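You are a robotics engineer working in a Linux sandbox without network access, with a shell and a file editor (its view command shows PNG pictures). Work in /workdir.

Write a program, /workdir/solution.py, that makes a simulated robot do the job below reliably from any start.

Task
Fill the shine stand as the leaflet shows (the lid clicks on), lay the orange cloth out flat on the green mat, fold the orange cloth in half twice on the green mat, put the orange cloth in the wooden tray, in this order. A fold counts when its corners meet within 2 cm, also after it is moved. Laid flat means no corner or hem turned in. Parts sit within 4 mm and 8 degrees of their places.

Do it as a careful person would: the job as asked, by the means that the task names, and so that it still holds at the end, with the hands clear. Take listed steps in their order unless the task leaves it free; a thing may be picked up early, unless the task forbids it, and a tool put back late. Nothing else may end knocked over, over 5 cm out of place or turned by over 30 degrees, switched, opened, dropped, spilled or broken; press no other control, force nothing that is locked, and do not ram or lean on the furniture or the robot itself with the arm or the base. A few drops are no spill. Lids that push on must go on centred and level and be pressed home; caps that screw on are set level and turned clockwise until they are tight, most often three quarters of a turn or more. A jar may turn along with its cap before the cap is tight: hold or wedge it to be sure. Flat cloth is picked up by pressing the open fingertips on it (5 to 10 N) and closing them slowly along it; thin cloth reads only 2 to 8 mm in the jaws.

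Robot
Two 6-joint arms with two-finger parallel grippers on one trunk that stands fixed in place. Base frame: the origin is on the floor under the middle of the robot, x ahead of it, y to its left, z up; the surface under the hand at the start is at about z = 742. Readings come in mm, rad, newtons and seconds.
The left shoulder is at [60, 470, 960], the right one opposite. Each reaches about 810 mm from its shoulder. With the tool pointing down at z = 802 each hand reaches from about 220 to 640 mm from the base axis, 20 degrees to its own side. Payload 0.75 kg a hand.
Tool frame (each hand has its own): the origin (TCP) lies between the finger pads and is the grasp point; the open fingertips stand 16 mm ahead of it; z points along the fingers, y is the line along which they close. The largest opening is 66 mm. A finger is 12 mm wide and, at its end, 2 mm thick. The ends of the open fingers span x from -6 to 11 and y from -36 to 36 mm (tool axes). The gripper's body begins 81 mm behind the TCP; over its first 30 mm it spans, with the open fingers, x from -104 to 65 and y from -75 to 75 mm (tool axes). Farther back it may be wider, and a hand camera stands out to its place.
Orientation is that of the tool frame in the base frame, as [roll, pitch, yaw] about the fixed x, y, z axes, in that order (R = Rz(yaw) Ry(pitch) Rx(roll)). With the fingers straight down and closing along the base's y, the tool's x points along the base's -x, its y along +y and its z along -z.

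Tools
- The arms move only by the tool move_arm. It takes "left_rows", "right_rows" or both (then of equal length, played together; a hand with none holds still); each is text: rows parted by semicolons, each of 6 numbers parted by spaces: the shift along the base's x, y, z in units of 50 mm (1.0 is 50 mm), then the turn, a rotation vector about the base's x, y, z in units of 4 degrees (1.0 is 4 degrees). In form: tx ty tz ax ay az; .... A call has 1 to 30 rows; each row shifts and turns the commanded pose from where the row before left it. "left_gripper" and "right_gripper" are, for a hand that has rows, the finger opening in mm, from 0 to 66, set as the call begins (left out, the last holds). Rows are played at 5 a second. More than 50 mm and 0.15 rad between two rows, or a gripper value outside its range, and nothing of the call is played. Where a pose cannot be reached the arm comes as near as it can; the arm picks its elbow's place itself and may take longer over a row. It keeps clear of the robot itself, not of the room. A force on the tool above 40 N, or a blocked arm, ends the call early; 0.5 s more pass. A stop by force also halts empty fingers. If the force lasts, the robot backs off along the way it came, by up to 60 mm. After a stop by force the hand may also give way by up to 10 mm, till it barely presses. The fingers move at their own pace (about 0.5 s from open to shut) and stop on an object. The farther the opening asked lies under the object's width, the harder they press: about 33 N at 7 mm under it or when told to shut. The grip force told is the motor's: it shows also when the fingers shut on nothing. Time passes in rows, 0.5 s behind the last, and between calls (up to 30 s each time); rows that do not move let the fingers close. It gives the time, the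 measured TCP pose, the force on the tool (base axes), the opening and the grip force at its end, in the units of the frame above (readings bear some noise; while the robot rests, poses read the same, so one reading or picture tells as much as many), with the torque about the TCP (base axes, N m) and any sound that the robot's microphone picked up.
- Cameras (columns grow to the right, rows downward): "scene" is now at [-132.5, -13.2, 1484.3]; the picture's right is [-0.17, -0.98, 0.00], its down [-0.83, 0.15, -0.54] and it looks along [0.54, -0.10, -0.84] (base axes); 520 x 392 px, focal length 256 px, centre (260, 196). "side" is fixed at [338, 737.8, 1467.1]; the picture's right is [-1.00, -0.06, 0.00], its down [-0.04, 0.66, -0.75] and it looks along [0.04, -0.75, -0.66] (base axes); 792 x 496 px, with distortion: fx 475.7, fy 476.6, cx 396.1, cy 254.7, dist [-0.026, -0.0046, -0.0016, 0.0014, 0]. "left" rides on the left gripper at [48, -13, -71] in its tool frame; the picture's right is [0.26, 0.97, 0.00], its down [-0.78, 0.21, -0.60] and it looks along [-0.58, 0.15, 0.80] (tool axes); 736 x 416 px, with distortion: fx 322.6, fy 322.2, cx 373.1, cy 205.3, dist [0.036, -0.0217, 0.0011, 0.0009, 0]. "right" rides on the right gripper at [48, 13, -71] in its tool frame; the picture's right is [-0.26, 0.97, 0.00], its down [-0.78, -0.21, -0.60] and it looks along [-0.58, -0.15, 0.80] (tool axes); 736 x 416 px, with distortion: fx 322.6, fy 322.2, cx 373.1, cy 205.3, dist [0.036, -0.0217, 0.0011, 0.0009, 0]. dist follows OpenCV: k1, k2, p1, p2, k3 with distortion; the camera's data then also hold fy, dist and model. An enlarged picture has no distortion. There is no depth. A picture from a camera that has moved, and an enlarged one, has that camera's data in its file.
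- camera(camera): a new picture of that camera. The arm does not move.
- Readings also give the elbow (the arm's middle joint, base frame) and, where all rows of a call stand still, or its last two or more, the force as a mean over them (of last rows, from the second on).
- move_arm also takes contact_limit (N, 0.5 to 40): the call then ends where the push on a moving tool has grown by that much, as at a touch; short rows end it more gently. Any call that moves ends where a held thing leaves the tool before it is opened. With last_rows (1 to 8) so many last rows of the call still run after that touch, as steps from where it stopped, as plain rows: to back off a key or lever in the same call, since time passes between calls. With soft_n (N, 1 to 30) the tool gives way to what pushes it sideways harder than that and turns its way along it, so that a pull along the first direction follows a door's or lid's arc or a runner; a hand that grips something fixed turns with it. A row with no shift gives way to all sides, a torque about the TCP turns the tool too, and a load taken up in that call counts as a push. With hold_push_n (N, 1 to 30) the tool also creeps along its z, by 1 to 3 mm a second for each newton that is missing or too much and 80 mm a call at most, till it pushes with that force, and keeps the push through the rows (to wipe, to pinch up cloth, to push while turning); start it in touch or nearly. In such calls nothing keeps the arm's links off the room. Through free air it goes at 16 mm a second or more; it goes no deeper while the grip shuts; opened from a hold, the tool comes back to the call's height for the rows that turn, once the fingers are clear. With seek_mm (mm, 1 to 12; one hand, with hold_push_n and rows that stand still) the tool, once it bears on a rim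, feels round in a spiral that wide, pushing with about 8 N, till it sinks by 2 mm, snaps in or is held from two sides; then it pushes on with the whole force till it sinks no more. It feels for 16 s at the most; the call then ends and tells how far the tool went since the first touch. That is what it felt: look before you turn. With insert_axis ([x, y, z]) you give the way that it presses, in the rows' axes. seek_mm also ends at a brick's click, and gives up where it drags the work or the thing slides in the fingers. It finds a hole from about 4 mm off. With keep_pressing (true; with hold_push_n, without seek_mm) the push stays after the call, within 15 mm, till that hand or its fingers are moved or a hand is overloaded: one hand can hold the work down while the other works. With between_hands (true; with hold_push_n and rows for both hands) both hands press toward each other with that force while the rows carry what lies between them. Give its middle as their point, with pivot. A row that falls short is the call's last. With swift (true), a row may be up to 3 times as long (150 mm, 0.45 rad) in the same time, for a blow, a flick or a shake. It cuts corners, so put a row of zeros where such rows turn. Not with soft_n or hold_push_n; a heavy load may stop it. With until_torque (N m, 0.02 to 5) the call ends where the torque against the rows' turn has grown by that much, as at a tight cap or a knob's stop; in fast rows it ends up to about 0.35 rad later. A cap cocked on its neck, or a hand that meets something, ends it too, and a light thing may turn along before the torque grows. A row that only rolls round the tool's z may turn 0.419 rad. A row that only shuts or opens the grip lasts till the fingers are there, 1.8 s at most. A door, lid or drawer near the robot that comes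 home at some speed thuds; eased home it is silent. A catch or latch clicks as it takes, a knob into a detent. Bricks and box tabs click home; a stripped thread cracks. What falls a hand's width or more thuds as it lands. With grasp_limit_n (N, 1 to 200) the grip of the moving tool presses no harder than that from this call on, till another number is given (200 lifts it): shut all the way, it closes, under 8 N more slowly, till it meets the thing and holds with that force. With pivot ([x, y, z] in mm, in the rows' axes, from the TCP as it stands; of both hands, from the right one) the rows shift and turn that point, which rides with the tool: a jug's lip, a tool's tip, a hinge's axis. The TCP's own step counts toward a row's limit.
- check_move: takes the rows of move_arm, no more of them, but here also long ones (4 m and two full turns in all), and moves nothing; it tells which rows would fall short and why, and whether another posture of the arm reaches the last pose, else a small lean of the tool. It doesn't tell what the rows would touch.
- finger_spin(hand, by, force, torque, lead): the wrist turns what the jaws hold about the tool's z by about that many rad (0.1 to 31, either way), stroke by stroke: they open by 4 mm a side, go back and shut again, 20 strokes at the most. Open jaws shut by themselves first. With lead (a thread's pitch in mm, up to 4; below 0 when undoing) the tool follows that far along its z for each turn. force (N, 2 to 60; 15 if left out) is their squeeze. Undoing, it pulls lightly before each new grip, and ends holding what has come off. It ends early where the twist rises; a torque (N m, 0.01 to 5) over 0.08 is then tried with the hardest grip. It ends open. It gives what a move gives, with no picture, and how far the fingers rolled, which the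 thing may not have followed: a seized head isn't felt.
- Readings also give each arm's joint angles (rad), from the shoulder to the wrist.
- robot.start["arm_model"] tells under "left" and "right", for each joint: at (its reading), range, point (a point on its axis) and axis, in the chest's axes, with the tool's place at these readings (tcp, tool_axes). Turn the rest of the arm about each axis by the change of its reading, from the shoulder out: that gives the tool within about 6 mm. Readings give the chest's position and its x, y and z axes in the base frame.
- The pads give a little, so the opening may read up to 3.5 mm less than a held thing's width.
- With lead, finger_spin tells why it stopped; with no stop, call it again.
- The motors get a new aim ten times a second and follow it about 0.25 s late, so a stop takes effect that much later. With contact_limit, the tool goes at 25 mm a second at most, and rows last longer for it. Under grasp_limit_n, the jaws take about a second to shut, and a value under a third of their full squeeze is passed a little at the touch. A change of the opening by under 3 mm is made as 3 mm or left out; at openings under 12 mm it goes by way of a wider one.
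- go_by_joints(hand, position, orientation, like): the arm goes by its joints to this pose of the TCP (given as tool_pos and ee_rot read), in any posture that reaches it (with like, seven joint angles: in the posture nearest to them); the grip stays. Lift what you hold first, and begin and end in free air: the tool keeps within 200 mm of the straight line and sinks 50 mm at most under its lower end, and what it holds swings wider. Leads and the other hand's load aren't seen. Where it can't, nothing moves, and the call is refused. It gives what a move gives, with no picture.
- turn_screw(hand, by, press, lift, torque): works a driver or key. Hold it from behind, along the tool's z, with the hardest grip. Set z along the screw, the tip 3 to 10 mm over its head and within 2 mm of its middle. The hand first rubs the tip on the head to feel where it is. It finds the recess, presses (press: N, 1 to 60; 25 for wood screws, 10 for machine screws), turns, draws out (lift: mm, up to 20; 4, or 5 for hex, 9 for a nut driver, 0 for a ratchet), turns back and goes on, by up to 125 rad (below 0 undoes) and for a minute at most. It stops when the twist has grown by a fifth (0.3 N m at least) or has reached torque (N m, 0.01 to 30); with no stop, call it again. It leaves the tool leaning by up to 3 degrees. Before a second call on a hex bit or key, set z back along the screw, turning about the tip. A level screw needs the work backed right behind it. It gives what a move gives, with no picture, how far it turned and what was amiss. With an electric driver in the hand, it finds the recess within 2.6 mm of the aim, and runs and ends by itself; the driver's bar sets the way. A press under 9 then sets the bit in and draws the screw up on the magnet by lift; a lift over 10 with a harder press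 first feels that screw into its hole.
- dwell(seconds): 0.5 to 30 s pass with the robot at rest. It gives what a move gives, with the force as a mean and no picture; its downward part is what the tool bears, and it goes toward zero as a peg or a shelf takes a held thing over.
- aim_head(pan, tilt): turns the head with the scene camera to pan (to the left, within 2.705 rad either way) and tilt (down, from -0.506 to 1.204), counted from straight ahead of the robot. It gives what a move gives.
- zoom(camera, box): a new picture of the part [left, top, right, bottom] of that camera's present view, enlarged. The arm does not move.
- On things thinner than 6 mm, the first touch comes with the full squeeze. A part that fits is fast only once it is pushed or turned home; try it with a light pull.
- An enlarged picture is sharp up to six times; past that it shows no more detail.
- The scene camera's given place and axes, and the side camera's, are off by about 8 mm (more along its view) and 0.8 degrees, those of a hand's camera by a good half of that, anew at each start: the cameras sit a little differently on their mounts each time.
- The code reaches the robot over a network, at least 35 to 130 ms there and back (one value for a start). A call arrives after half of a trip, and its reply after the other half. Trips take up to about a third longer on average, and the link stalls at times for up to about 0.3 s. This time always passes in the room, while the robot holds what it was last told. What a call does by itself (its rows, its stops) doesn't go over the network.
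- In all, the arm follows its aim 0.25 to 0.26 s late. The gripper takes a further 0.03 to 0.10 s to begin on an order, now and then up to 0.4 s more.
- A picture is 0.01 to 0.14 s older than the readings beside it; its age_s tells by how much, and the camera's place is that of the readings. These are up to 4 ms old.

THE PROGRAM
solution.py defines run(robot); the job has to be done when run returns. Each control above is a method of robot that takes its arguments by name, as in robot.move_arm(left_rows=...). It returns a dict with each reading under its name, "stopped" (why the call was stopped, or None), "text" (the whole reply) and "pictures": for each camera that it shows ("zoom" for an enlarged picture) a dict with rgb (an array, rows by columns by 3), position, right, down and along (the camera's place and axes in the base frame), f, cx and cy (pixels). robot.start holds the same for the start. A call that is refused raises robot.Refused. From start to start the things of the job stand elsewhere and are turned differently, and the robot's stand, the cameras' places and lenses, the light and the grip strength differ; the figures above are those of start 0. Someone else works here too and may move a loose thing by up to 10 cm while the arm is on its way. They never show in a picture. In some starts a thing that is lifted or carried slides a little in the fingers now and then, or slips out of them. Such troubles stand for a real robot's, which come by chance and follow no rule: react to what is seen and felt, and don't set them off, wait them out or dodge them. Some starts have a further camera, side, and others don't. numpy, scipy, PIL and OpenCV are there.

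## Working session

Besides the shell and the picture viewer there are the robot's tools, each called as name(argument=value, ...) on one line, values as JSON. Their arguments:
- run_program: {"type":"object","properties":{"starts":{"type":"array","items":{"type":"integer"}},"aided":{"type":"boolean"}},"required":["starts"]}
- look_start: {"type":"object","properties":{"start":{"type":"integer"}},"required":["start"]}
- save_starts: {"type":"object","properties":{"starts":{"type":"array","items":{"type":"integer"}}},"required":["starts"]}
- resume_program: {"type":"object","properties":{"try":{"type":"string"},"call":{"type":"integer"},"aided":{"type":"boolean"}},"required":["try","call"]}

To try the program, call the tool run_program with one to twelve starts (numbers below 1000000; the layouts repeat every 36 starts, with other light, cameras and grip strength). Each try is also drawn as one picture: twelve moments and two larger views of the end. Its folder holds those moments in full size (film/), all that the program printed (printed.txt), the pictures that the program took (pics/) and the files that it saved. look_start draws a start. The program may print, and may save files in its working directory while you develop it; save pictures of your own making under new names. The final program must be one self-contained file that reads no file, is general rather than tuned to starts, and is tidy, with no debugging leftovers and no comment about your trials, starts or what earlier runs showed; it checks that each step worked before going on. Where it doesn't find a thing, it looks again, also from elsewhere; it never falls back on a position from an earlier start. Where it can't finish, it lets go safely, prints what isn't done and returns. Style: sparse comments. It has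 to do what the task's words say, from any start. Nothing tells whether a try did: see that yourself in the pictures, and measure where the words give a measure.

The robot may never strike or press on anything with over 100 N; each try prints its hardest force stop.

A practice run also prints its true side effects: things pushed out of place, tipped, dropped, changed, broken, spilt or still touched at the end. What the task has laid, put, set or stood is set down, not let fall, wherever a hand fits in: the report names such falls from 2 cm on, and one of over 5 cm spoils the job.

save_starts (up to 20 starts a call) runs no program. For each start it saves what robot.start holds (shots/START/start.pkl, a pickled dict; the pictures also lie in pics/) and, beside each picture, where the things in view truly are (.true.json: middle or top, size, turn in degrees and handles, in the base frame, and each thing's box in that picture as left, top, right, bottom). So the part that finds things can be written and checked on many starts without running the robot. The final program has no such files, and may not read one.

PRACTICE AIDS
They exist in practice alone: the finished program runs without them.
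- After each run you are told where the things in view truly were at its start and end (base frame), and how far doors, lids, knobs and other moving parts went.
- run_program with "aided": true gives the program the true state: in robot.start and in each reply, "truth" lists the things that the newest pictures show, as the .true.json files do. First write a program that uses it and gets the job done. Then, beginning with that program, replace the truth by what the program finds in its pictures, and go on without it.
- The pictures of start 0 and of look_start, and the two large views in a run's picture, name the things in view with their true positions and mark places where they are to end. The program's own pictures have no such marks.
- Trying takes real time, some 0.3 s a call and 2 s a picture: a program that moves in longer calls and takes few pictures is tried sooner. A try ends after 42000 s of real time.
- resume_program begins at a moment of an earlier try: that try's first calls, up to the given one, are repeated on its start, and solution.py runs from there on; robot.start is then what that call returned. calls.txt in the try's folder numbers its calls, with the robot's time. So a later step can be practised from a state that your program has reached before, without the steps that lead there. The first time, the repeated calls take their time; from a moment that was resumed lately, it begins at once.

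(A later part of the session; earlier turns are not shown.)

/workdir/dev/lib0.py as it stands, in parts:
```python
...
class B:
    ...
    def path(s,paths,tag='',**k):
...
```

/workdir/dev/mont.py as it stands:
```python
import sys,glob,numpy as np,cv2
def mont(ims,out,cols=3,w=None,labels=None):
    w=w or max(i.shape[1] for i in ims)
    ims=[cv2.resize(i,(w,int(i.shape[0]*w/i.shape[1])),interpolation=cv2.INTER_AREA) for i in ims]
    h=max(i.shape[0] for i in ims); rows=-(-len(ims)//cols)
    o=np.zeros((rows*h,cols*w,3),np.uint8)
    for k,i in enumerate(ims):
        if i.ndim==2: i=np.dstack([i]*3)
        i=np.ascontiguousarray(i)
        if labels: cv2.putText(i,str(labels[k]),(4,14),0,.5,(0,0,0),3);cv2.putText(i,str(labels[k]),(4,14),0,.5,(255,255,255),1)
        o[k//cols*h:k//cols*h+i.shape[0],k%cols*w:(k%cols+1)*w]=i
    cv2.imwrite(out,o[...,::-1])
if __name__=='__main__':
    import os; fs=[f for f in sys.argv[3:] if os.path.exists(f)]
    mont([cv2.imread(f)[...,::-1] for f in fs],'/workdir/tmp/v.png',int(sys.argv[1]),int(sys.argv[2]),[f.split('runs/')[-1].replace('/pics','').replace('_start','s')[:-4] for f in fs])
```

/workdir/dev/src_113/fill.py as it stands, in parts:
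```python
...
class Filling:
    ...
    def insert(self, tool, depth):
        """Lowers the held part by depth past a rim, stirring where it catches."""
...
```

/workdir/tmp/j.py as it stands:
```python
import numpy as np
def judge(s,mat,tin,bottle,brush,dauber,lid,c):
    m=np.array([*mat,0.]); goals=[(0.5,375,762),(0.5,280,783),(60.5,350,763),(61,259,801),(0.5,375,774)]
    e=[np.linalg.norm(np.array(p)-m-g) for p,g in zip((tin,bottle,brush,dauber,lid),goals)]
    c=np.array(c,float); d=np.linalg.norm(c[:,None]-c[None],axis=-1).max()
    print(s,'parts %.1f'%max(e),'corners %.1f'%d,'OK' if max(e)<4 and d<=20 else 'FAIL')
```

View /workdir/tmp/s1.png

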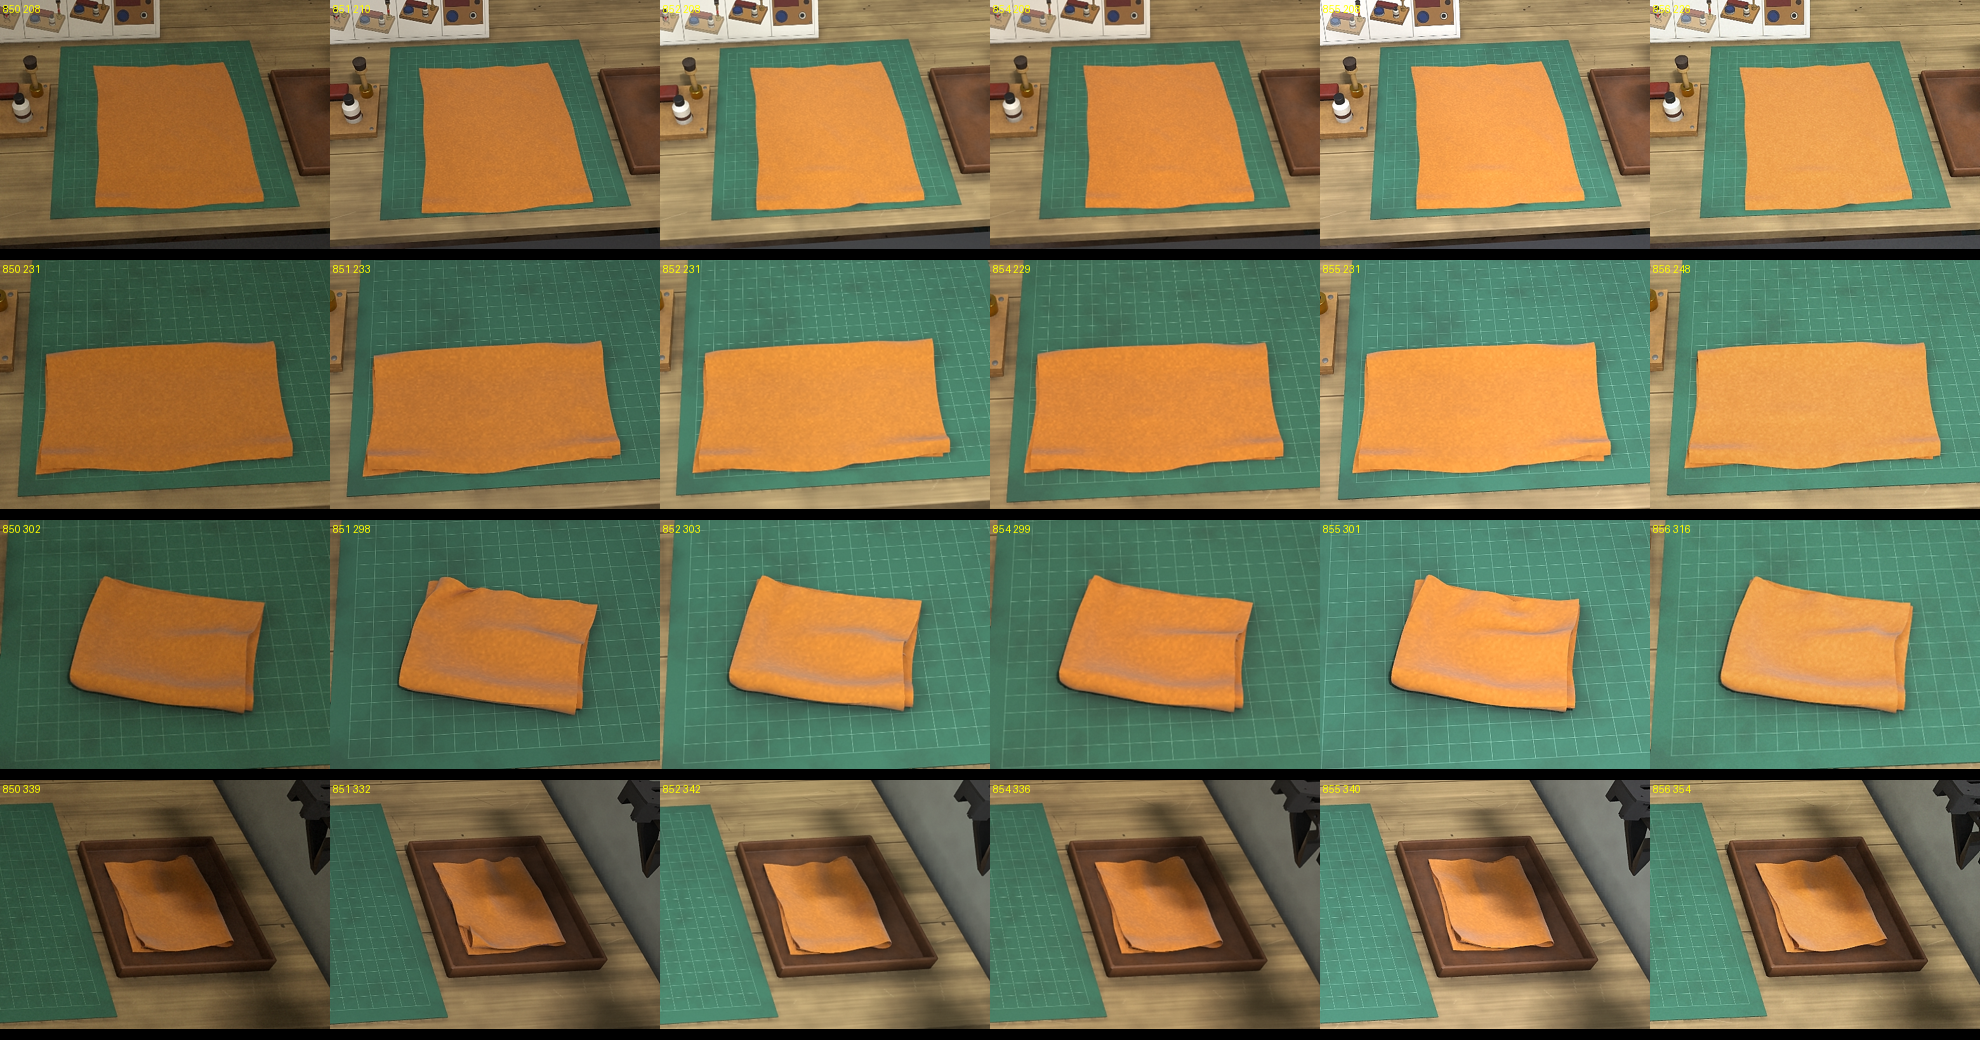

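View /workdir/tmp/s2.png

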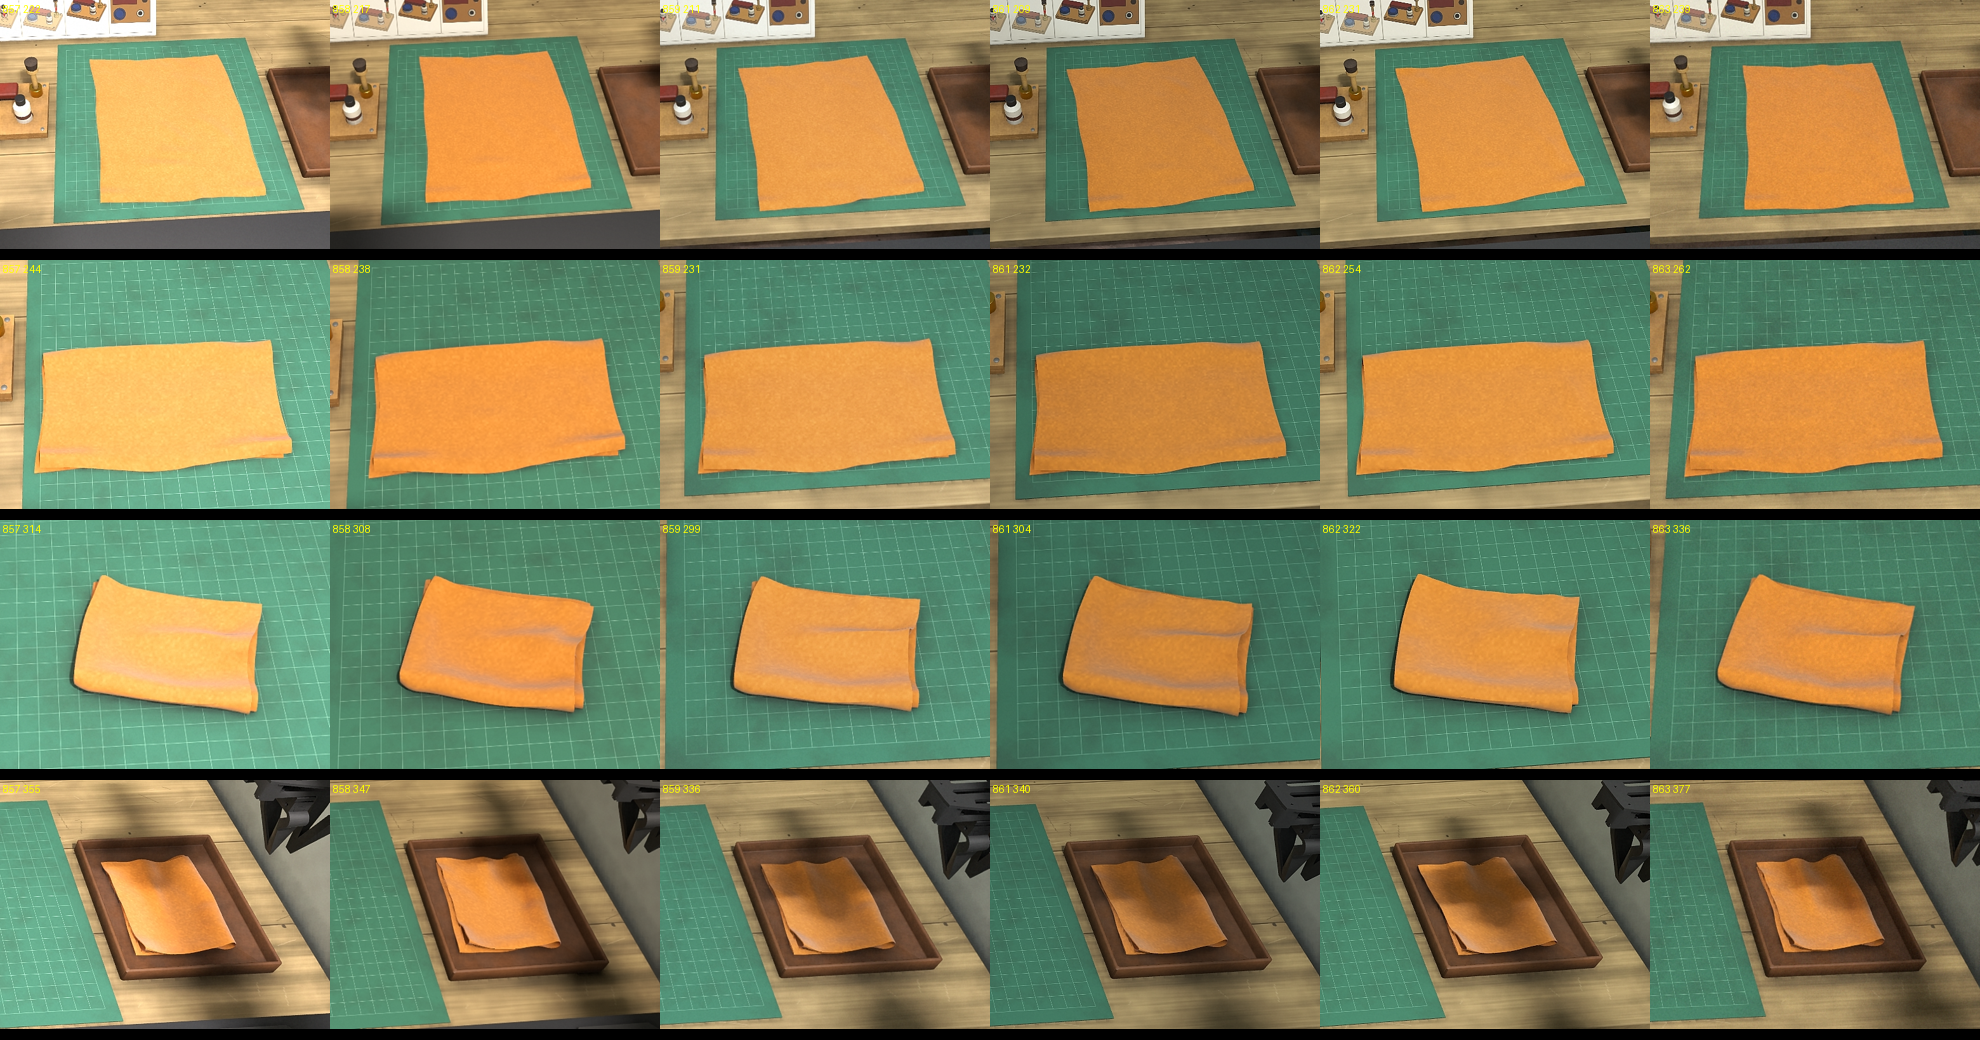

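run_program(starts=[865,868,869,871,872,873,876,877,879,880,889,896], aided=false)

```text
start 865: the program ran to its end; ended at 448 s after 292 calls; force stops 0; side effects: none; picture: runs/114_start865/film.png
truly, at the start (base frame, mm): small wax tin middle [241.0, 160.0, 754.0], turned 138.0 degrees; white lotion bottle middle [260.0, 334.0, 775.0], turned 57.0 degrees; red shine brush middle [347.0, 161.0, 756.0], turned 128.0 degrees; dauber middle [355.0, 330.0, 797.0], turned -90.0 degrees; blue tin lid middle [252.0, 263.0, 745.0], turned 96.0 degrees; orange cloth middle [457.0, -59.0, 753.0], its own corners [[545.0, 43.0, 744.0], [607.0, -102.0, 743.0], [417.0, -199.0, 743.0], [280.0, 29.0, 743.0]], 52% lying open; green mat top [445.0, -100.0, 742.0], turned -90.0 degrees; wooden tray top [415.0, -450.0, 745.0], turned -90.0 degrees; steel shank middle [305.0, 450.0, 762.0], turned 0.0 degrees; cork filler middle [410.0, 450.0, 762.0], turned 0.0 degrees; pale heel lift middle [305.0, 541.0, 763.0], turned -90.0 degrees; dark heel lift middle [410.0, 541.0, 763.0], turned -90.0 degrees; steel toe plate middle [516.0, 538.0, 761.0], turned -90.0 degrees
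truly, at the end (base frame, mm): small wax tin middle [445.0, 276.0, 762.0], turned 109.0 degrees; white lotion bottle middle [445.0, 180.0, 783.0], turned 28.0 degrees; red shine brush middle [505.0, 250.0, 763.0], turned 90.0 degrees; dauber middle [505.0, 159.0, 801.0], turned -90.0 degrees; blue tin lid middle [445.0, 276.0, 774.0], turned 111.0 degrees; orange cloth middle [413.0, -445.0, 750.0], its own corners [[504.0, -373.0, 749.0], [494.0, -373.0, 746.0], [497.0, -374.0, 747.0], [495.0, -383.0, 749.0]], 26% lying open; green mat top [445.0, -100.0, 742.0], turned -90.0 degrees; wooden tray top [415.0, -450.0, 745.0], turned -90.0 degrees; steel shank middle [305.0, 450.0, 762.0], turned 0.0 degrees; pale heel lift middle [305.0, 541.0, 763.0], turned -90.0 degrees; cork filler middle [410.0, 450.0, 762.0], turned 0.0 degrees; dark heel lift middle [410.0, 541.0, 763.0], turned -90.0 degrees; wooden tray middle [415.0, -450.0, 753.0], turned -90.0 degrees; dark heel lift middle [305.0, 636.0, 763.0], turned -90.0 degrees; pale heel lift middle [410.0, 636.0, 763.0], turned -90.0 degrees; steel toe plate middle [516.0, 538.0, 761.0], turned -90.0 degrees
The job is done.

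start 868: the program ran to its end; ended at 477 s after 308 calls; force stops 0; side effects: none; picture: runs/114_start868/film.png
truly, at the start (base frame, mm): small wax tin middle [480.0, 358.0, 754.0], turned 55.0 degrees; white lotion bottle middle [297.0, 305.0, 775.0], turned -129.0 degrees; red shine brush middle [370.0, 193.0, 755.0], turned 87.0 degrees; dauber middle [405.0, 330.0, 797.0], turned -90.0 degrees; blue tin lid middle [298.0, 380.0, 745.0], turned 7.0 degrees; orange cloth middle [519.0, -73.0, 753.0], its own corners [[587.0, 42.0, 745.0], [676.0, -89.0, 743.0], [500.0, -219.0, 743.0], [331.0, -14.0, 743.0]], 52% lying open; green mat top [495.0, -100.0, 742.0], turned -90.0 degrees; wooden tray top [465.0, -450.0, 745.0], turned -90.0 degrees; cork filler middle [460.0, 450.0, 762.0], turned 0.0 degrees; steel shank middle [355.0, 450.0, 762.0], turned 0.0 degrees; dark heel lift middle [460.0, 541.0, 763.0], turned -90.0 degrees; pale heel lift middle [355.0, 541.0, 763.0], turned -90.0 degrees; steel toe plate middle [566.0, 538.0, 761.0], turned -90.0 degrees; pale heel lift middle [460.0, 636.0, 763.0], turned -90.0 degrees; dark heel lift middle [355.0, 636.0, 763.0], turned -90.0 degrees
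truly, at the end (base frame, mm): small wax tin middle [495.0, 276.0, 762.0], turned -50.0 degrees; white lotion bottle middle [495.0, 181.0, 783.0], turned -128.0 degrees; red shine brush middle [556.0, 251.0, 763.0], turned 90.0 degrees; dauber middle [557.0, 159.0, 801.0], turned -105.0 degrees; blue tin lid middle [495.0, 276.0, 774.0], turned 51.0 degrees; orange cloth middle [463.0, -444.0, 750.0], its own corners [[554.0, -371.0, 752.0], [545.0, -375.0, 746.0], [550.0, -375.0, 747.0], [541.0, -376.0, 750.0]], 26% lying open; green mat top [495.0, -100.0, 742.0], turned -90.0 degrees; wooden tray top [465.0, -450.0, 745.0], turned -90.0 degrees; steel shank middle [355.0, 450.0, 762.0], turned 0.0 degrees; pale heel lift middle [355.0, 541.0, 763.0], turned -90.0 degrees; cork filler middle [460.0, 450.0, 762.0], turned 0.0 degrees; dark heel lift middle [355.0, 636.0, 763.0], turned -90.0 degrees; dark heel lift middle [460.0, 541.0, 763.0], turned -90.0 degrees; wooden tray middle [465.0, -450.0, 753.0], turned -90.0 degrees; pale heel lift middle [460.0, 636.0, 763.0], turned -90.0 degrees; steel toe plate middle [566.0, 538.0, 761.0], turned -90.0 degrees
The job is done.

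start 869: the program ran to its end; ended at 636 s after 415 calls; force stops 0; side effects: none; picture: runs/114_start869/film.png
truly, at the start (base frame, mm): small wax tin middle [346.0, 110.0, 754.0], turned 154.0 degrees; white lotion bottle middle [350.0, 237.0, 775.0], turned -147.0 degrees; red shine brush middle [446.0, 107.0, 756.0], turned 115.0 degrees; dauber middle [455.0, 280.0, 797.0], turned -90.0 degrees; blue tin lid middle [590.0, 302.0, 745.0], turned -35.0 degrees; orange cloth middle [527.0, -128.0, 753.0], its own corners [[588.0, -11.0, 744.0], [685.0, -136.0, 743.0], [512.0, -275.0, 743.0], [336.0, -83.0, 743.0]], 51% lying open; green mat top [545.0, -150.0, 742.0], turned -90.0 degrees; wooden tray top [515.0, -500.0, 745.0], turned -90.0 degrees; steel shank middle [405.0, 400.0, 762.0], turned 0.0 degrees; cork filler middle [510.0, 400.0, 762.0], turned 0.0 degrees
truly, at the end (base frame, mm): small wax tin middle [545.0, 226.0, 762.0], turned -175.0 degrees; white lotion bottle middle [545.0, 131.0, 783.0], turned -131.0 degrees; red shine brush middle [606.0, 201.0, 763.0], turned 89.0 degrees; dauber middle [606.0, 109.0, 801.0], turned -91.0 degrees; blue tin lid middle [545.0, 226.0, 774.0], turned 9.0 degrees; orange cloth middle [512.0, -494.0, 750.0], its own corners [[598.0, -418.0, 752.0], [599.0, -425.0, 746.0], [601.0, -426.0, 747.0], [588.0, -425.0, 750.0]], 25% lying open; green mat top [545.0, -150.0, 742.0], turned -90.0 degrees; wooden tray top [515.0, -500.0, 745.0], turned -90.0 degrees; pale heel lift middle [405.0, 491.0, 763.0], turned -90.0 degrees; steel shank middle [405.0, 400.0, 762.0], turned 0.0 degrees; dark heel lift middle [405.0, 586.0, 763.0], turned -90.0 degrees; dark heel lift middle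 [510.0, 491.0, 763.0], turned -90.0 degrees; cork filler middle [510.0, 400.0, 762.0], turned 0.0 degrees; wooden tray middle [515.0, -500.0, 753.0], turned -90.0 degrees; pale heel lift middle [510.0, 586.0, 763.0], turned -90.0 degrees; steel toe plate middle [616.0, 488.0, 761.0], turned -90.0 degrees
The job is done.

start 871: the program ran to its end; ended at 518 s after 317 calls; force stops 0; side effects: none; picture: runs/114_start871/film.png
truly, at the start (base frame, mm): small wax tin middle [250.0, 124.0, 754.0], turned -81.0 degrees; white lotion bottle middle [274.0, 306.0, 775.0], turned 52.0 degrees; red shine brush middle [348.0, 124.0, 755.0], turned 99.0 degrees; dauber middle [355.0, 280.0, 797.0], turned -90.0 degrees; blue tin lid middle [246.0, 223.0, 745.0], turned 100.0 degrees; orange cloth middle [448.0, -110.0, 753.0], its own corners [[516.0, 4.0, 744.0], [603.0, -128.0, 743.0], [424.0, -259.0, 743.0], [261.0, -54.0, 743.0]], 51% lying open; green mat top [445.0, -150.0, 742.0], turned -90.0 degrees; wooden tray top [415.0, -500.0, 745.0], turned -90.0 degrees; steel shank middle [305.0, 400.0, 762.0], turned 0.0 degrees; cork filler middle [410.0, 400.0, 762.0], turned 0.0 degrees
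truly, at the end (base frame, mm): small wax tin middle [446.0, 225.0, 762.0], turned -96.0 degrees; white lotion bottle middle [445.0, 131.0, 783.0], turned 148.0 degrees; red shine brush middle [506.0, 200.0, 763.0], turned 90.0 degrees; dauber middle [506.0, 109.0, 801.0], turned -106.0 degrees; blue tin lid middle [446.0, 225.0, 774.0], turned 146.0 degrees; orange cloth middle [410.0, -493.0, 750.0], its own corners [[497.0, -416.0, 753.0], [493.0, -420.0, 746.0], [495.0, -422.0, 747.0], [484.0, -422.0, 750.0]], 26% lying open; green mat top [445.0, -150.0, 742.0], turned -90.0 degrees; wooden tray top [415.0, -500.0, 745.0], turned -90.0 degrees; pale heel lift middle [305.0, 491.0, 763.0], turned -90.0 degrees; steel shank middle [305.0, 400.0, 762.0], turned 0.0 degrees; dark heel lift middle [305.0, 586.0, 763.0], turned -90.0 degrees; dark heel lift middle [410.0, 491.0, 763.0], turned -90.0 degrees; cork filler middle [410.0, 400.0, 762.0], turned 0.0 degrees; wooden tray middle [415.0, -500.0, 753.0], turned -90.0 degrees; pale heel lift middle [410.0, 586.0, 763.0], turned -90.0 degrees; steel toe plate middle [516.0, 488.0, 761.0], turned -90.0 degrees
The job is done.

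start 872: the program ran to its end; ended at 506 s after 323 calls; force stops 0; side effects: none; picture: runs/114_start872/film.png
truly, at the start (base frame, mm): small wax tin middle [295.0, 96.0, 754.0], turned 152.0 degrees; white lotion bottle middle [288.0, 283.0, 775.0], turned -95.0 degrees; red shine brush middle [386.0, 135.0, 755.0], turned 112.0 degrees; dauber middle [405.0, 230.0, 797.0], turned -90.0 degrees; blue tin lid middle [295.0, 211.0, 745.0], turned -87.0 degrees; orange cloth middle [543.0, -166.0, 753.0], its own corners [[643.0, -80.0, 744.0], [688.0, -232.0, 743.0], [471.0, -297.0, 743.0], [381.0, -54.0, 743.0]], 52% lying open; green mat top [495.0, -200.0, 742.0], turned -90.0 degrees; wooden tray top [465.0, -550.0, 745.0], turned -90.0 degrees; steel shank middle [355.0, 350.0, 762.0], turned 0.0 degrees; cork filler middle [460.0, 350.0, 762.0], turned 0.0 degrees; pale heel lift middle [355.0, 441.0, 763.0], turned -90.0 degrees; dark heel lift middle [460.0, 441.0, 763.0], turned -90.0 degrees
truly, at the end (base frame, mm): small wax tin middle [495.0, 176.0, 762.0], turned -178.0 degrees; white lotion bottle middle [495.0, 81.0, 783.0], turned -123.0 degrees; red shine brush middle [556.0, 150.0, 763.0], turned 90.0 degrees; dauber middle [556.0, 59.0, 801.0], turned -105.0 degrees; blue tin lid middle [495.0, 176.0, 774.0], turned -177.0 degrees; orange cloth middle [463.0, -546.0, 750.0], its own corners [[557.0, -478.0, 748.0], [544.0, -475.0, 746.0], [545.0, -475.0, 748.0], [551.0, -494.0, 749.0]], 26% lying open; green mat top [495.0, -200.0, 742.0], turned -90.0 degrees; wooden tray top [465.0, -550.0, 745.0], turned -90.0 degrees; pale heel lift middle [355.0, 441.0, 763.0], turned -90.0 degrees; dark heel lift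 middle [355.0, 536.0, 763.0], turned -90.0 degrees; steel shank middle [355.0, 350.0, 762.0], turned 0.0 degrees; dark heel lift middle [460.0, 441.0, 763.0], turned -90.0 degrees; pale heel lift middle [460.0, 536.0, 763.0], turned -90.0 degrees; cork filler middle [460.0, 350.0, 762.0], turned 0.0 degrees; wooden tray middle [465.0, -550.0, 753.0], turned -90.0 degrees; steel toe plate middle [566.0, 438.0, 761.0], turned -90.0 degrees
The job is done.

start 873: the program ran to its end; ended at 95 s after 64 calls; force stops 0; side effects: none; picture: runs/114_start873/film.png
truly, at the start (base frame, mm): small wax tin middle [344.0, 170.0, 754.0], turned -172.0 degrees; white lotion bottle middle [506.0, 380.0, 775.0], turned -176.0 degrees; red shine brush middle [409.0, 196.0, 755.0], turned -93.0 degrees; dauber middle [405.0, 330.0, 797.0], turned -90.0 degrees; blue tin lid middle [342.0, 270.0, 745.0], turned 82.0 degrees; orange cloth middle [488.0, -37.0, 753.0], its own corners [[560.0, 77.0, 744.0], [645.0, -59.0, 743.0], [465.0, -181.0, 743.0], [301.0, 25.0, 743.0]], 52% lying open; green mat top [495.0, -100.0, 742.0], turned -90.0 degrees; wooden tray top [465.0, -450.0, 745.0], turned -90.0 degrees; steel shank middle [355.0, 450.0, 762.0], turned 0.0 degrees; cork filler middle [460.0, 450.0, 762.0], turned 0.0 degrees; pale heel lift middle [355.0, 541.0, 763.0], turned -90.0 degrees; wooden tray middle [465.0, -450.0, 753.0], turned -90.0 degrees; dark heel lift middle [460.0, 541.0, 763.0], turned -90.0 degrees
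truly, at the end (base frame, mm): small wax tin middle [395.0, 283.0, 766.0], turned 177.0 degrees; white lotion bottle middle [506.0, 380.0, 775.0], turned -176.0 degrees; red shine brush middle [410.0, 196.0, 755.0], turned -93.0 degrees; dauber middle [405.0, 330.0, 797.0], turned -90.0 degrees; blue tin lid middle [340.0, 270.0, 745.0], turned 82.0 degrees; orange cloth middle [488.0, -37.0, 753.0], its own corners [[560.0, 77.0, 744.0], [645.0, -59.0, 743.0], [465.0, -181.0, 743.0], [301.0, 25.0, 743.0]], 52% lying open; green mat top [495.0, -100.0, 742.0], turned -90.0 degrees; wooden tray top [465.0, -450.0, 745.0], turned -90.0 degrees; steel shank middle [355.0, 450.0, 762.0], turned 0.0 degrees; pale heel lift middle [355.0, 541.0, 763.0], turned -90.0 degrees; dark heel lift middle [355.0, 636.0, 763.0], turned -90.0 degrees; cork filler middle [460.0, 450.0, 762.0], turned 0.0 degrees; dark heel lift middle [460.0, 541.0, 763.0], turned -90.0 degrees; wooden tray middle [465.0, -450.0, 753.0], turned -90.0 degrees; pale heel lift middle [460.0, 636.0, 763.0], turned -90.0 degrees; steel toe plate middle [566.0, 538.0, 761.0], turned -90.0 degrees
Stopped: the wax tin was not found. Not done: fill the shine stand; lay the cloth flat and fold it twice; put the cloth in the tray.

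start 876: the program ran to its end; ended at 682 s after 415 calls; force stops 0; side effects: none; picture: runs/114_start876/film.png
truly, at the start (base frame, mm): small wax tin middle [349.0, 92.0, 754.0], turned -71.0 degrees; white lotion bottle middle [372.0, 274.0, 775.0], turned 178.0 degrees; red shine brush middle [445.0, 120.0, 755.0], turned -109.0 degrees; dauber middle [455.0, 230.0, 797.0], turned -90.0 degrees; blue tin lid middle [451.0, 293.0, 745.0], turned 69.0 degrees; orange cloth middle [505.0, -187.0, 753.0], its own corners [[593.0, -87.0, 744.0], [657.0, -232.0, 743.0], [455.0, -328.0, 743.0], [330.0, -96.0, 743.0]], 52% lying open; green mat top [545.0, -200.0, 742.0], turned -90.0 degrees; wooden tray top [515.0, -550.0, 745.0], turned -90.0 degrees; steel shank middle [405.0, 350.0, 762.0], turned 0.0 degrees; cork filler middle [510.0, 350.0, 762.0], turned 0.0 degrees; wooden tray middle [515.0, -550.0, 753.0], turned -90.0 degrees; pale heel lift middle [405.0, 441.0, 763.0], turned -90.0 degrees
truly, at the end (base frame, mm): small wax tin middle [546.0, 175.0, 762.0], turned -54.0 degrees; white lotion bottle middle [545.0, 81.0, 783.0], turned -166.0 degrees; red shine brush middle [607.0, 150.0, 763.0], turned 90.0 degrees; dauber middle [606.0, 59.0, 801.0], turned -75.0 degrees; blue tin lid middle [546.0, 175.0, 774.0], turned 141.0 degrees; orange cloth middle [512.0, -544.0, 750.0], its own corners [[594.0, -466.0, 752.0], [597.0, -473.0, 746.0], [597.0, -473.0, 748.0], [589.0, -478.0, 750.0]], 26% lying open; green mat top [545.0, -200.0, 742.0], turned -90.0 degrees; wooden tray top [515.0, -550.0, 745.0], turned -90.0 degrees; pale heel lift middle [405.0, 441.0, 763.0], turned -90.0 degrees; dark heel lift middle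 [405.0, 536.0, 763.0], turned -90.0 degrees; steel shank middle [405.0, 350.0, 762.0], turned 0.0 degrees; dark heel lift middle [510.0, 441.0, 763.0], turned -90.0 degrees; pale heel lift middle [510.0, 536.0, 763.0], turned -90.0 degrees; wooden tray middle [515.0, -550.0, 753.0], turned -90.0 degrees; cork filler middle [510.0, 350.0, 762.0], turned 0.0 degrees; steel toe plate middle [616.0, 438.0, 761.0], turned -90.0 degrees
Laying the cloth out again: the corners did not come up together
The job is done.

start 877: the program ran to its end; ended at 511 s after 326 calls; force stops 0; side effects: none; picture: runs/114_start877/film.png
truly, at the start (base frame, mm): small wax tin middle [331.0, 129.0, 754.0], turned -23.0 degrees; white lotion bottle middle [351.0, 288.0, 775.0], turned -96.0 degrees; red shine brush middle [439.0, 118.0, 755.0], turned 20.0 degrees; dauber middle [455.0, 280.0, 797.0], turned -90.0 degrees; blue tin lid middle [340.0, 217.0, 745.0], turned -145.0 degrees; orange cloth middle [578.0, -201.0, 753.0], its own corners [[678.0, -114.0, 744.0], [723.0, -265.0, 743.0], [512.0, -332.0, 743.0], [418.0, -89.0, 743.0]], 52% lying open; green mat top [545.0, -150.0, 742.0], turned -90.0 degrees; wooden tray top [515.0, -500.0, 745.0], turned -90.0 degrees; steel shank middle [405.0, 400.0, 762.0], turned 0.0 degrees; wooden tray middle [515.0, -500.0, 753.0], turned -90.0 degrees; cork filler middle [510.0, 400.0, 762.0], turned 0.0 degrees; pale heel lift middle [405.0, 491.0, 763.0], turned -90.0 degrees
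truly, at the end (base frame, mm): small wax tin middle [545.0, 226.0, 762.0], turned 7.0 degrees; white lotion bottle middle [545.0, 130.0, 783.0], turned -97.0 degrees; red shine brush middle [607.0, 201.0, 763.0], turned -90.0 degrees; dauber middle [606.0, 109.0, 801.0], turned -91.0 degrees; blue tin lid middle [545.0, 226.0, 774.0], turned 140.0 degrees; orange cloth middle [512.0, -496.0, 750.0], its own corners [[604.0, -425.0, 750.0], [596.0, -426.0, 746.0], [597.0, -428.0, 747.0], [589.0, -428.0, 749.0]], 26% lying open; green mat top [545.0, -150.0, 742.0], turned -90.0 degrees; wooden tray top [515.0, -500.0, 745.0], turned -90.0 degrees; pale heel lift middle [405.0, 491.0, 763.0], turned -90.0 degrees; steel shank middle [405.0, 400.0, 762.0], turned 0.0 degrees; dark heel lift middle [405.0, 586.0, 763.0], turned -90.0 degrees; dark heel lift middle [510.0, 491.0, 763.0], turned -90.0 degrees; wooden tray middle [515.0, -500.0, 753.0], turned -90.0 degrees; cork filler middle [510.0, 400.0, 762.0], turned 0.0 degrees; pale heel lift middle [510.0, 586.0, 763.0], turned -90.0 degrees; steel toe plate middle [616.0, 489.0, 761.0], turned -90.0 degrees
Trying again: the pinch missed
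The job is done.

start 879: the program ran to its end; ended at 469 s after 299 calls; force stops 0; side effects: none; picture: runs/114_start879/film.png
truly, at the start (base frame, mm): small wax tin middle [305.0, 127.0, 754.0], turned -74.0 degrees; white lotion bottle middle [270.0, 372.0, 775.0], turned -58.0 degrees; red shine brush middle [381.0, 187.0, 755.0], turned 92.0 degrees; dauber middle [405.0, 280.0, 797.0], turned -90.0 degrees; blue tin lid middle [257.0, 281.0, 745.0], turned 35.0 degrees; orange cloth middle [462.0, -176.0, 753.0], its own corners [[552.0, -78.0, 743.0], [613.0, -224.0, 743.0], [409.0, -318.0, 743.0], [289.0, -78.0, 743.0]], 53% lying open; green mat top [495.0, -150.0, 742.0], turned -90.0 degrees; wooden tray top [465.0, -500.0, 745.0], turned -90.0 degrees; steel shank middle [355.0, 400.0, 762.0], turned 0.0 degrees; cork filler middle [460.0, 400.0, 762.0], turned 0.0 degrees; pale heel lift middle [355.0, 491.0, 763.0], turned -90.0 degrees
truly, at the end (base frame, mm): small wax tin middle [495.0, 226.0, 762.0], turned -44.0 degrees; white lotion bottle middle [495.0, 131.0, 783.0], turned -70.0 degrees; red shine brush middle [555.0, 201.0, 763.0], turned 90.0 degrees; dauber middle [556.0, 110.0, 801.0], turned -91.0 degrees; blue tin lid middle [495.0, 226.0, 774.0], turned 50.0 degrees; orange cloth middle [462.0, -492.0, 750.0], its own corners [[554.0, -420.0, 749.0], [546.0, -423.0, 746.0], [551.0, -426.0, 746.0], [541.0, -431.0, 750.0]], 25% lying open; green mat top [495.0, -150.0, 742.0], turned -90.0 degrees; wooden tray top [465.0, -500.0, 745.0], turned -90.0 degrees; pale heel lift middle [355.0, 491.0, 763.0], turned -90.0 degrees; steel shank middle [355.0, 400.0, 762.0], turned 0.0 degrees; dark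 heel lift middle [355.0, 586.0, 763.0], turned -90.0 degrees; dark heel lift middle [460.0, 491.0, 763.0], turned -90.0 degrees; cork filler middle [460.0, 400.0, 762.0], turned 0.0 degrees; wooden tray middle [465.0, -500.0, 753.0], turned -90.0 degrees; pale heel lift middle [460.0, 586.0, 763.0], turned -90.0 degrees; steel toe plate middle [566.0, 488.0, 761.0], turned -90.0 degrees
The job is done.

start 880: the program ran to its end; ended at 463 s after 300 calls; force stops 0; side effects: none; picture: runs/114_start880/film.png
truly, at the start (base frame, mm): small wax tin middle [370.0, 123.0, 754.0], turned -35.0 degrees; white lotion bottle middle [333.0, 210.0, 775.0], turned 98.0 degrees; red shine brush middle [458.0, 164.0, 755.0], turned -83.0 degrees; dauber middle [455.0, 280.0, 797.0], turned -90.0 degrees; blue tin lid middle [340.0, 331.0, 745.0], turned -174.0 degrees; orange cloth middle [585.0, -178.0, 753.0], its own corners [[694.0, -101.0, 744.0], [722.0, -257.0, 743.0], [508.0, -303.0, 743.0], [433.0, -51.0, 743.0]], 52% lying open; green mat top [545.0, -150.0, 742.0], turned -90.0 degrees; wooden tray top [515.0, -500.0, 745.0], turned -90.0 degrees; wooden tray middle [515.0, -500.0, 753.0], turned -90.0 degrees; steel shank middle [405.0, 400.0, 762.0], turned 0.0 degrees
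truly, at the end (base frame, mm): small wax tin middle [545.0, 225.0, 762.0], turned -43.0 degrees; white lotion bottle middle [546.0, 131.0, 783.0], turned 113.0 degrees; red shine brush middle [606.0, 199.0, 763.0], turned -90.0 degrees; dauber middle [606.0, 109.0, 801.0], turned -91.0 degrees; blue tin lid middle [545.0, 225.0, 774.0], turned 141.0 degrees; orange cloth middle [513.0, -495.0, 750.0], its own corners [[606.0, -424.0, 751.0], [600.0, -429.0, 746.0], [602.0, -429.0, 748.0], [596.0, -427.0, 749.0]], 26% lying open; green mat top [545.0, -150.0, 742.0], turned -90.0 degrees; wooden tray top [515.0, -500.0, 745.0], turned -90.0 degrees; pale heel lift middle [405.0, 491.0, 763.0], turned -90.0 degrees; steel shank middle [405.0, 400.0, 762.0], turned 0.0 degrees; dark heel lift middle [405.0, 586.0, 763.0], turned -90.0 degrees; dark heel lift middle [510.0, 491.0, 763.0], turned -90.0 degrees; cork filler middle [510.0, 400.0, 762.0], turned 0.0 degrees; wooden tray middle [515.0, -500.0, 753.0], turned -90.0 degrees; pale heel lift middle [510.0, 586.0, 763.0], turned -90.0 degrees; steel toe plate middle [616.0, 488.0, 761.0], turned -90.0 degrees
The job is done.

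start 889: the program ran to its end; ended at 568 s after 360 calls; force stops 0; side effects: none; picture: runs/114_start889/film.png
truly, at the start (base frame, mm): small wax tin middle [346.0, 109.0, 754.0], turned 102.0 degrees; white lotion bottle middle [346.0, 324.0, 775.0], turned -108.0 degrees; red shine brush middle [435.0, 107.0, 756.0], turned -115.0 degrees; dauber middle [455.0, 280.0, 797.0], turned -90.0 degrees; blue tin lid middle [374.0, 229.0, 745.0], turned 83.0 degrees; orange cloth middle [559.0, -182.0, 752.0], its own corners [[654.0, -90.0, 743.0], [704.0, -241.0, 743.0], [505.0, -317.0, 743.0], [396.0, -73.0, 743.0]], 53% lying open; green mat top [545.0, -150.0, 742.0], turned -90.0 degrees; wooden tray top [515.0, -500.0, 745.0], turned -90.0 degrees; steel shank middle [405.0, 400.0, 762.0], turned 0.0 degrees; wooden tray middle [515.0, -500.0, 753.0], turned -90.0 degrees; cork filler middle [510.0, 400.0, 762.0], turned 0.0 degrees
truly, at the end (base frame, mm): small wax tin middle [547.0, 225.0, 762.0], turned 116.0 degrees; white lotion bottle middle [545.0, 131.0, 783.0], turned -137.0 degrees; red shine brush middle [606.0, 200.0, 763.0], turned 90.0 degrees; dauber middle [606.0, 109.0, 801.0], turned -89.0 degrees; blue tin lid middle [547.0, 225.0, 774.0], turned 69.0 degrees; orange cloth middle [511.0, -493.0, 750.0], its own corners [[601.0, -424.0, 753.0], [596.0, -422.0, 746.0], [597.0, -422.0, 748.0], [592.0, -431.0, 750.0]], 25% lying open; green mat top [545.0, -150.0, 742.0], turned -90.0 degrees; wooden tray top [515.0, -500.0, 745.0], turned -90.0 degrees; pale heel lift middle [405.0, 491.0, 763.0], turned -90.0 degrees; steel shank middle [405.0, 400.0, 762.0], turned 0.0 degrees; dark heel lift middle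 [405.0, 586.0, 763.0], turned -90.0 degrees; dark heel lift middle [510.0, 491.0, 763.0], turned -90.0 degrees; cork filler middle [510.0, 400.0, 762.0], turned 0.0 degrees; pale heel lift middle [510.0, 586.0, 763.0], turned -90.0 degrees; wooden tray middle [515.0, -500.0, 753.0], turned -90.0 degrees; steel toe plate middle [616.0, 488.0, 761.0], turned -90.0 degrees
The job is done.

start 896: the program ran to its end; ended at 471 s after 299 calls; force stops 0; side effects: none; picture: runs/114_start896/film.png
truly, at the start (base frame, mm): small wax tin middle [475.0, 125.0, 754.0], turned 47.0 degrees; white lotion bottle middle [363.0, 171.0, 775.0], turned 76.0 degrees; red shine brush middle [460.0, 213.0, 755.0], turned 163.0 degrees; dauber middle [505.0, 280.0, 797.0], turned -90.0 degrees; blue tin lid middle [611.0, 325.0, 745.0], turned -119.0 degrees; orange cloth middle [557.0, -133.0, 753.0], its own corners [[646.0, -33.0, 744.0], [709.0, -178.0, 743.0], [503.0, -273.0, 743.0], [382.0, -41.0, 743.0]], 52% lying open; green mat top [595.0, -150.0, 742.0], turned -90.0 degrees; wooden tray top [565.0, -500.0, 745.0], turned -90.0 degrees; dark heel lift middle [455.0, 586.0, 763.0], turned -90.0 degrees; pale heel lift middle [455.0, 491.0, 763.0], turned -90.0 degrees; pale heel lift middle [560.0, 586.0, 763.0], turned -90.0 degrees; dark heel lift middle [560.0, 491.0, 763.0], turned -90.0 degrees; steel shank middle [455.0, 400.0, 762.0], turned 0.0 degrees; ribbed top piece middle [665.0, 586.0, 763.0], turned -90.0 degrees; leather midsole middle [590.0, 975.0, 762.0], turned 0.0 degrees; cork filler middle [560.0, 400.0, 762.0], turned 0.0 degrees
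truly, at the end (base frame, mm): small wax tin middle [595.0, 226.0, 762.0], turned 108.0 degrees; white lotion bottle middle [596.0, 131.0, 783.0], turned 91.0 degrees; red shine brush middle [657.0, 201.0, 763.0], turned 90.0 degrees; dauber middle [657.0, 109.0, 801.0], turned -1.0 degrees; blue tin lid middle [595.0, 226.0, 774.0], turned -88.0 degrees; orange cloth middle [562.0, -498.0, 750.0], its own corners [[647.0, -419.0, 750.0], [647.0, -428.0, 746.0], [647.0, -429.0, 748.0], [641.0, -430.0, 749.0]], 26% lying open; green mat top [595.0, -150.0, 742.0], turned -90.0 degrees; wooden tray top [565.0, -500.0, 745.0], turned -90.0 degrees; pale heel lift middle [455.0, 491.0, 763.0], turned -90.0 degrees; steel shank middle [455.0, 400.0, 762.0], turned 0.0 degrees; dark heel lift middle [455.0, 586.0, 763.0], turned -90.0 degrees; dark heel lift middle [560.0, 491.0, 763.0], turned -90.0 degrees; cork filler middle [560.0, 400.0, 762.0], turned 0.0 degrees; pale heel lift middle [560.0, 586.0, 763.0], turned -90.0 degrees; wooden tray middle [565.0, -500.0, 753.0], turned -90.0 degrees
The job is done.
```

```bash
cd /workdir && cat > tmp/j114.py <<'EOF'
import sys; sys.path.insert(0,'tmp')
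from j import judge
judge(865,(445,-100),(445,276,762),(445,180,783),(505,250,763),(505,159,801),(445,276,774),[[504,-373,749],[494,-373,746],[497,-374,747],[495,-383,749]])
judge(868,(495,-100),(495,276,762),(495,181,783),(556,251,763),(557,159,801),(495,276,774),[[554,-371,752],[545,-375,746],[550,-375,747],[541,-376,750]])
judge(869,(545,-150),(545,226,762),(545,131,783),(606,201,763),(606,109,801),(545,226,774),[[598,-418,752],[599,-425,746],[601,-426,747],[588,-425,750]])
judge(871,(445,-150),(446,225,762),(445,131,783),(506,200,763),(506,109,801),(446,225,774),[[497,-416,753],[493,-420,746],[495,-422,747],[484,-422,750]])
judge(872,(495,-200),(495,176,762),(495,81,783),(556,150,763),(556,59,801),(495,176,774),[[557,-478,748],[544,-475,746],[545,-475,748],[551,-494,749]])
judge(876,(545,-200),(546,175,762),(545,81,783),(607,150,763),(606,59,801),(546,175,774),[[594,-466,752],[597,-473,746],[597,-473,748],[589,-478,750]])
judge(877,(545,-150),(545,226,762),(545,130,783),(607,201,763),(606,109,801),(545,226,774),[[604,-425,750],[596,-426,746],[597,-428,747],[589,-428,749]])
judge(879,(495,-150),(495,226,762),(495,131,783),(555,201,763),(556,110,801),(495,226,774),[[554,-420,749],[546,-423,746],[551,-426,746],[541,-431,750]])
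judge(880,(545,-150),(545,225,762),(546,131,783),(606,199,763),(606,109,801),(545,225,774),[[606,-424,751],[600,-429,746],[602,-429,748],[596,-427,749]])
judge(889,(545,-150),(547,225,762),(545,131,783),(606,200,763),(606,109,801),(547,225,774),[[601,-424,753],[596,-422,746],[597,-422,748],[592,-431,750]])
judge(896,(595,-150),(595,226,762),(596,131,783),(657,201,763),(657,109,801),(595,226,774),[[647,-419,750],[647,-428,746],[647,-429,748],[641,-430,749]])
EOF
python3 tmp/j114.py; sed -n 28,64p runs/114_start873/calls.txt | tr '\n' ';'; ls runs/114_start873/pics/*.png | tail -22; python3 dev/mont.py 4 490 $(ls runs/114_start873/pics/*.png | tail -14)
```

```text
865 parts 1.1 corners 13.5 OK
868 parts 1.1 corners 14.1 OK
869 parts 1.1 corners 13.4 OK
871 parts 1.1 corners 14.6 OK
872 parts 1.1 corners 20.5 FAIL
876 parts 1.5 corners 13.2 OK
877 parts 1.8 corners 15.3 OK
879 parts 1.1 corners 17.1 OK
880 parts 1.1 corners 10.6 OK
889 parts 1.5 corners 11.8 OK
896 parts 1.8 corners 12.6 OK
28 38.0 s move_arm;29 38.2 s zoom;30 38.8 s zoom;31 42.4 s move_arm;32 42.6 s camera;33 46.0 s move_arm;34 46.2 s camera;35 48.8 s move_arm;36 49.0 s zoom;37 55.4 s move_arm;38 55.5 s camera;39 56.4 s move_arm;40 57.4 s move_arm;41 58.4 s move_arm;42 59.9 s move_arm;43 60.7 s move_arm;44 61.7 s move_arm;45 64.8 s move_arm;46 65.7 s go_by_joints;47 67.5 s move_arm;48 67.6 s camera;49 70.3 s move_arm;50 70.4 s zoom;51 70.8 s zoom;52 74.2 s move_arm;53 74.3 s camera;54 76.6 s move_arm;55 79.4 s move_arm;56 79.5 s camera;57 81.2 s move_arm;58 84.5 s move_arm;59 84.6 s camera;60 86.6 s move_arm;61 90.4 s move_arm;62 90.6 s camera;63 93.2 s move_arm;64 94.6 s move_arm;runs/114_start873/pics/017_right.png
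runs/114_start873/pics/020_left.png
runs/114_start873/pics/021_right.png
runs/114_start873/pics/023_left.png
runs/114_start873/pics/024_right.png
runs/114_start873/pics/027_left.png
runs/114_start873/pics/028_right.png
runs/114_start873/pics/030_left.png
runs/114_start873/pics/031_right.png
runs/114_start873/pics/034_zoom.png
runs/114_start873/pics/035_zoom.png
runs/114_start873/pics/037_left.png
runs/114_start873/pics/040_left.png
runs/114_start873/pics/042_zoom.png
runs/114_start873/pics/045_left.png
runs/114_start873/pics/057_left.png
runs/114_start873/pics/059_zoom.png
runs/114_start873/pics/060_zoom.png
runs/114_start873/pics/063_left.png
runs/114_start873/pics/067_left.png
runs/114_start873/pics/071_left.png
runs/114_start873/pics/075_left.png
```

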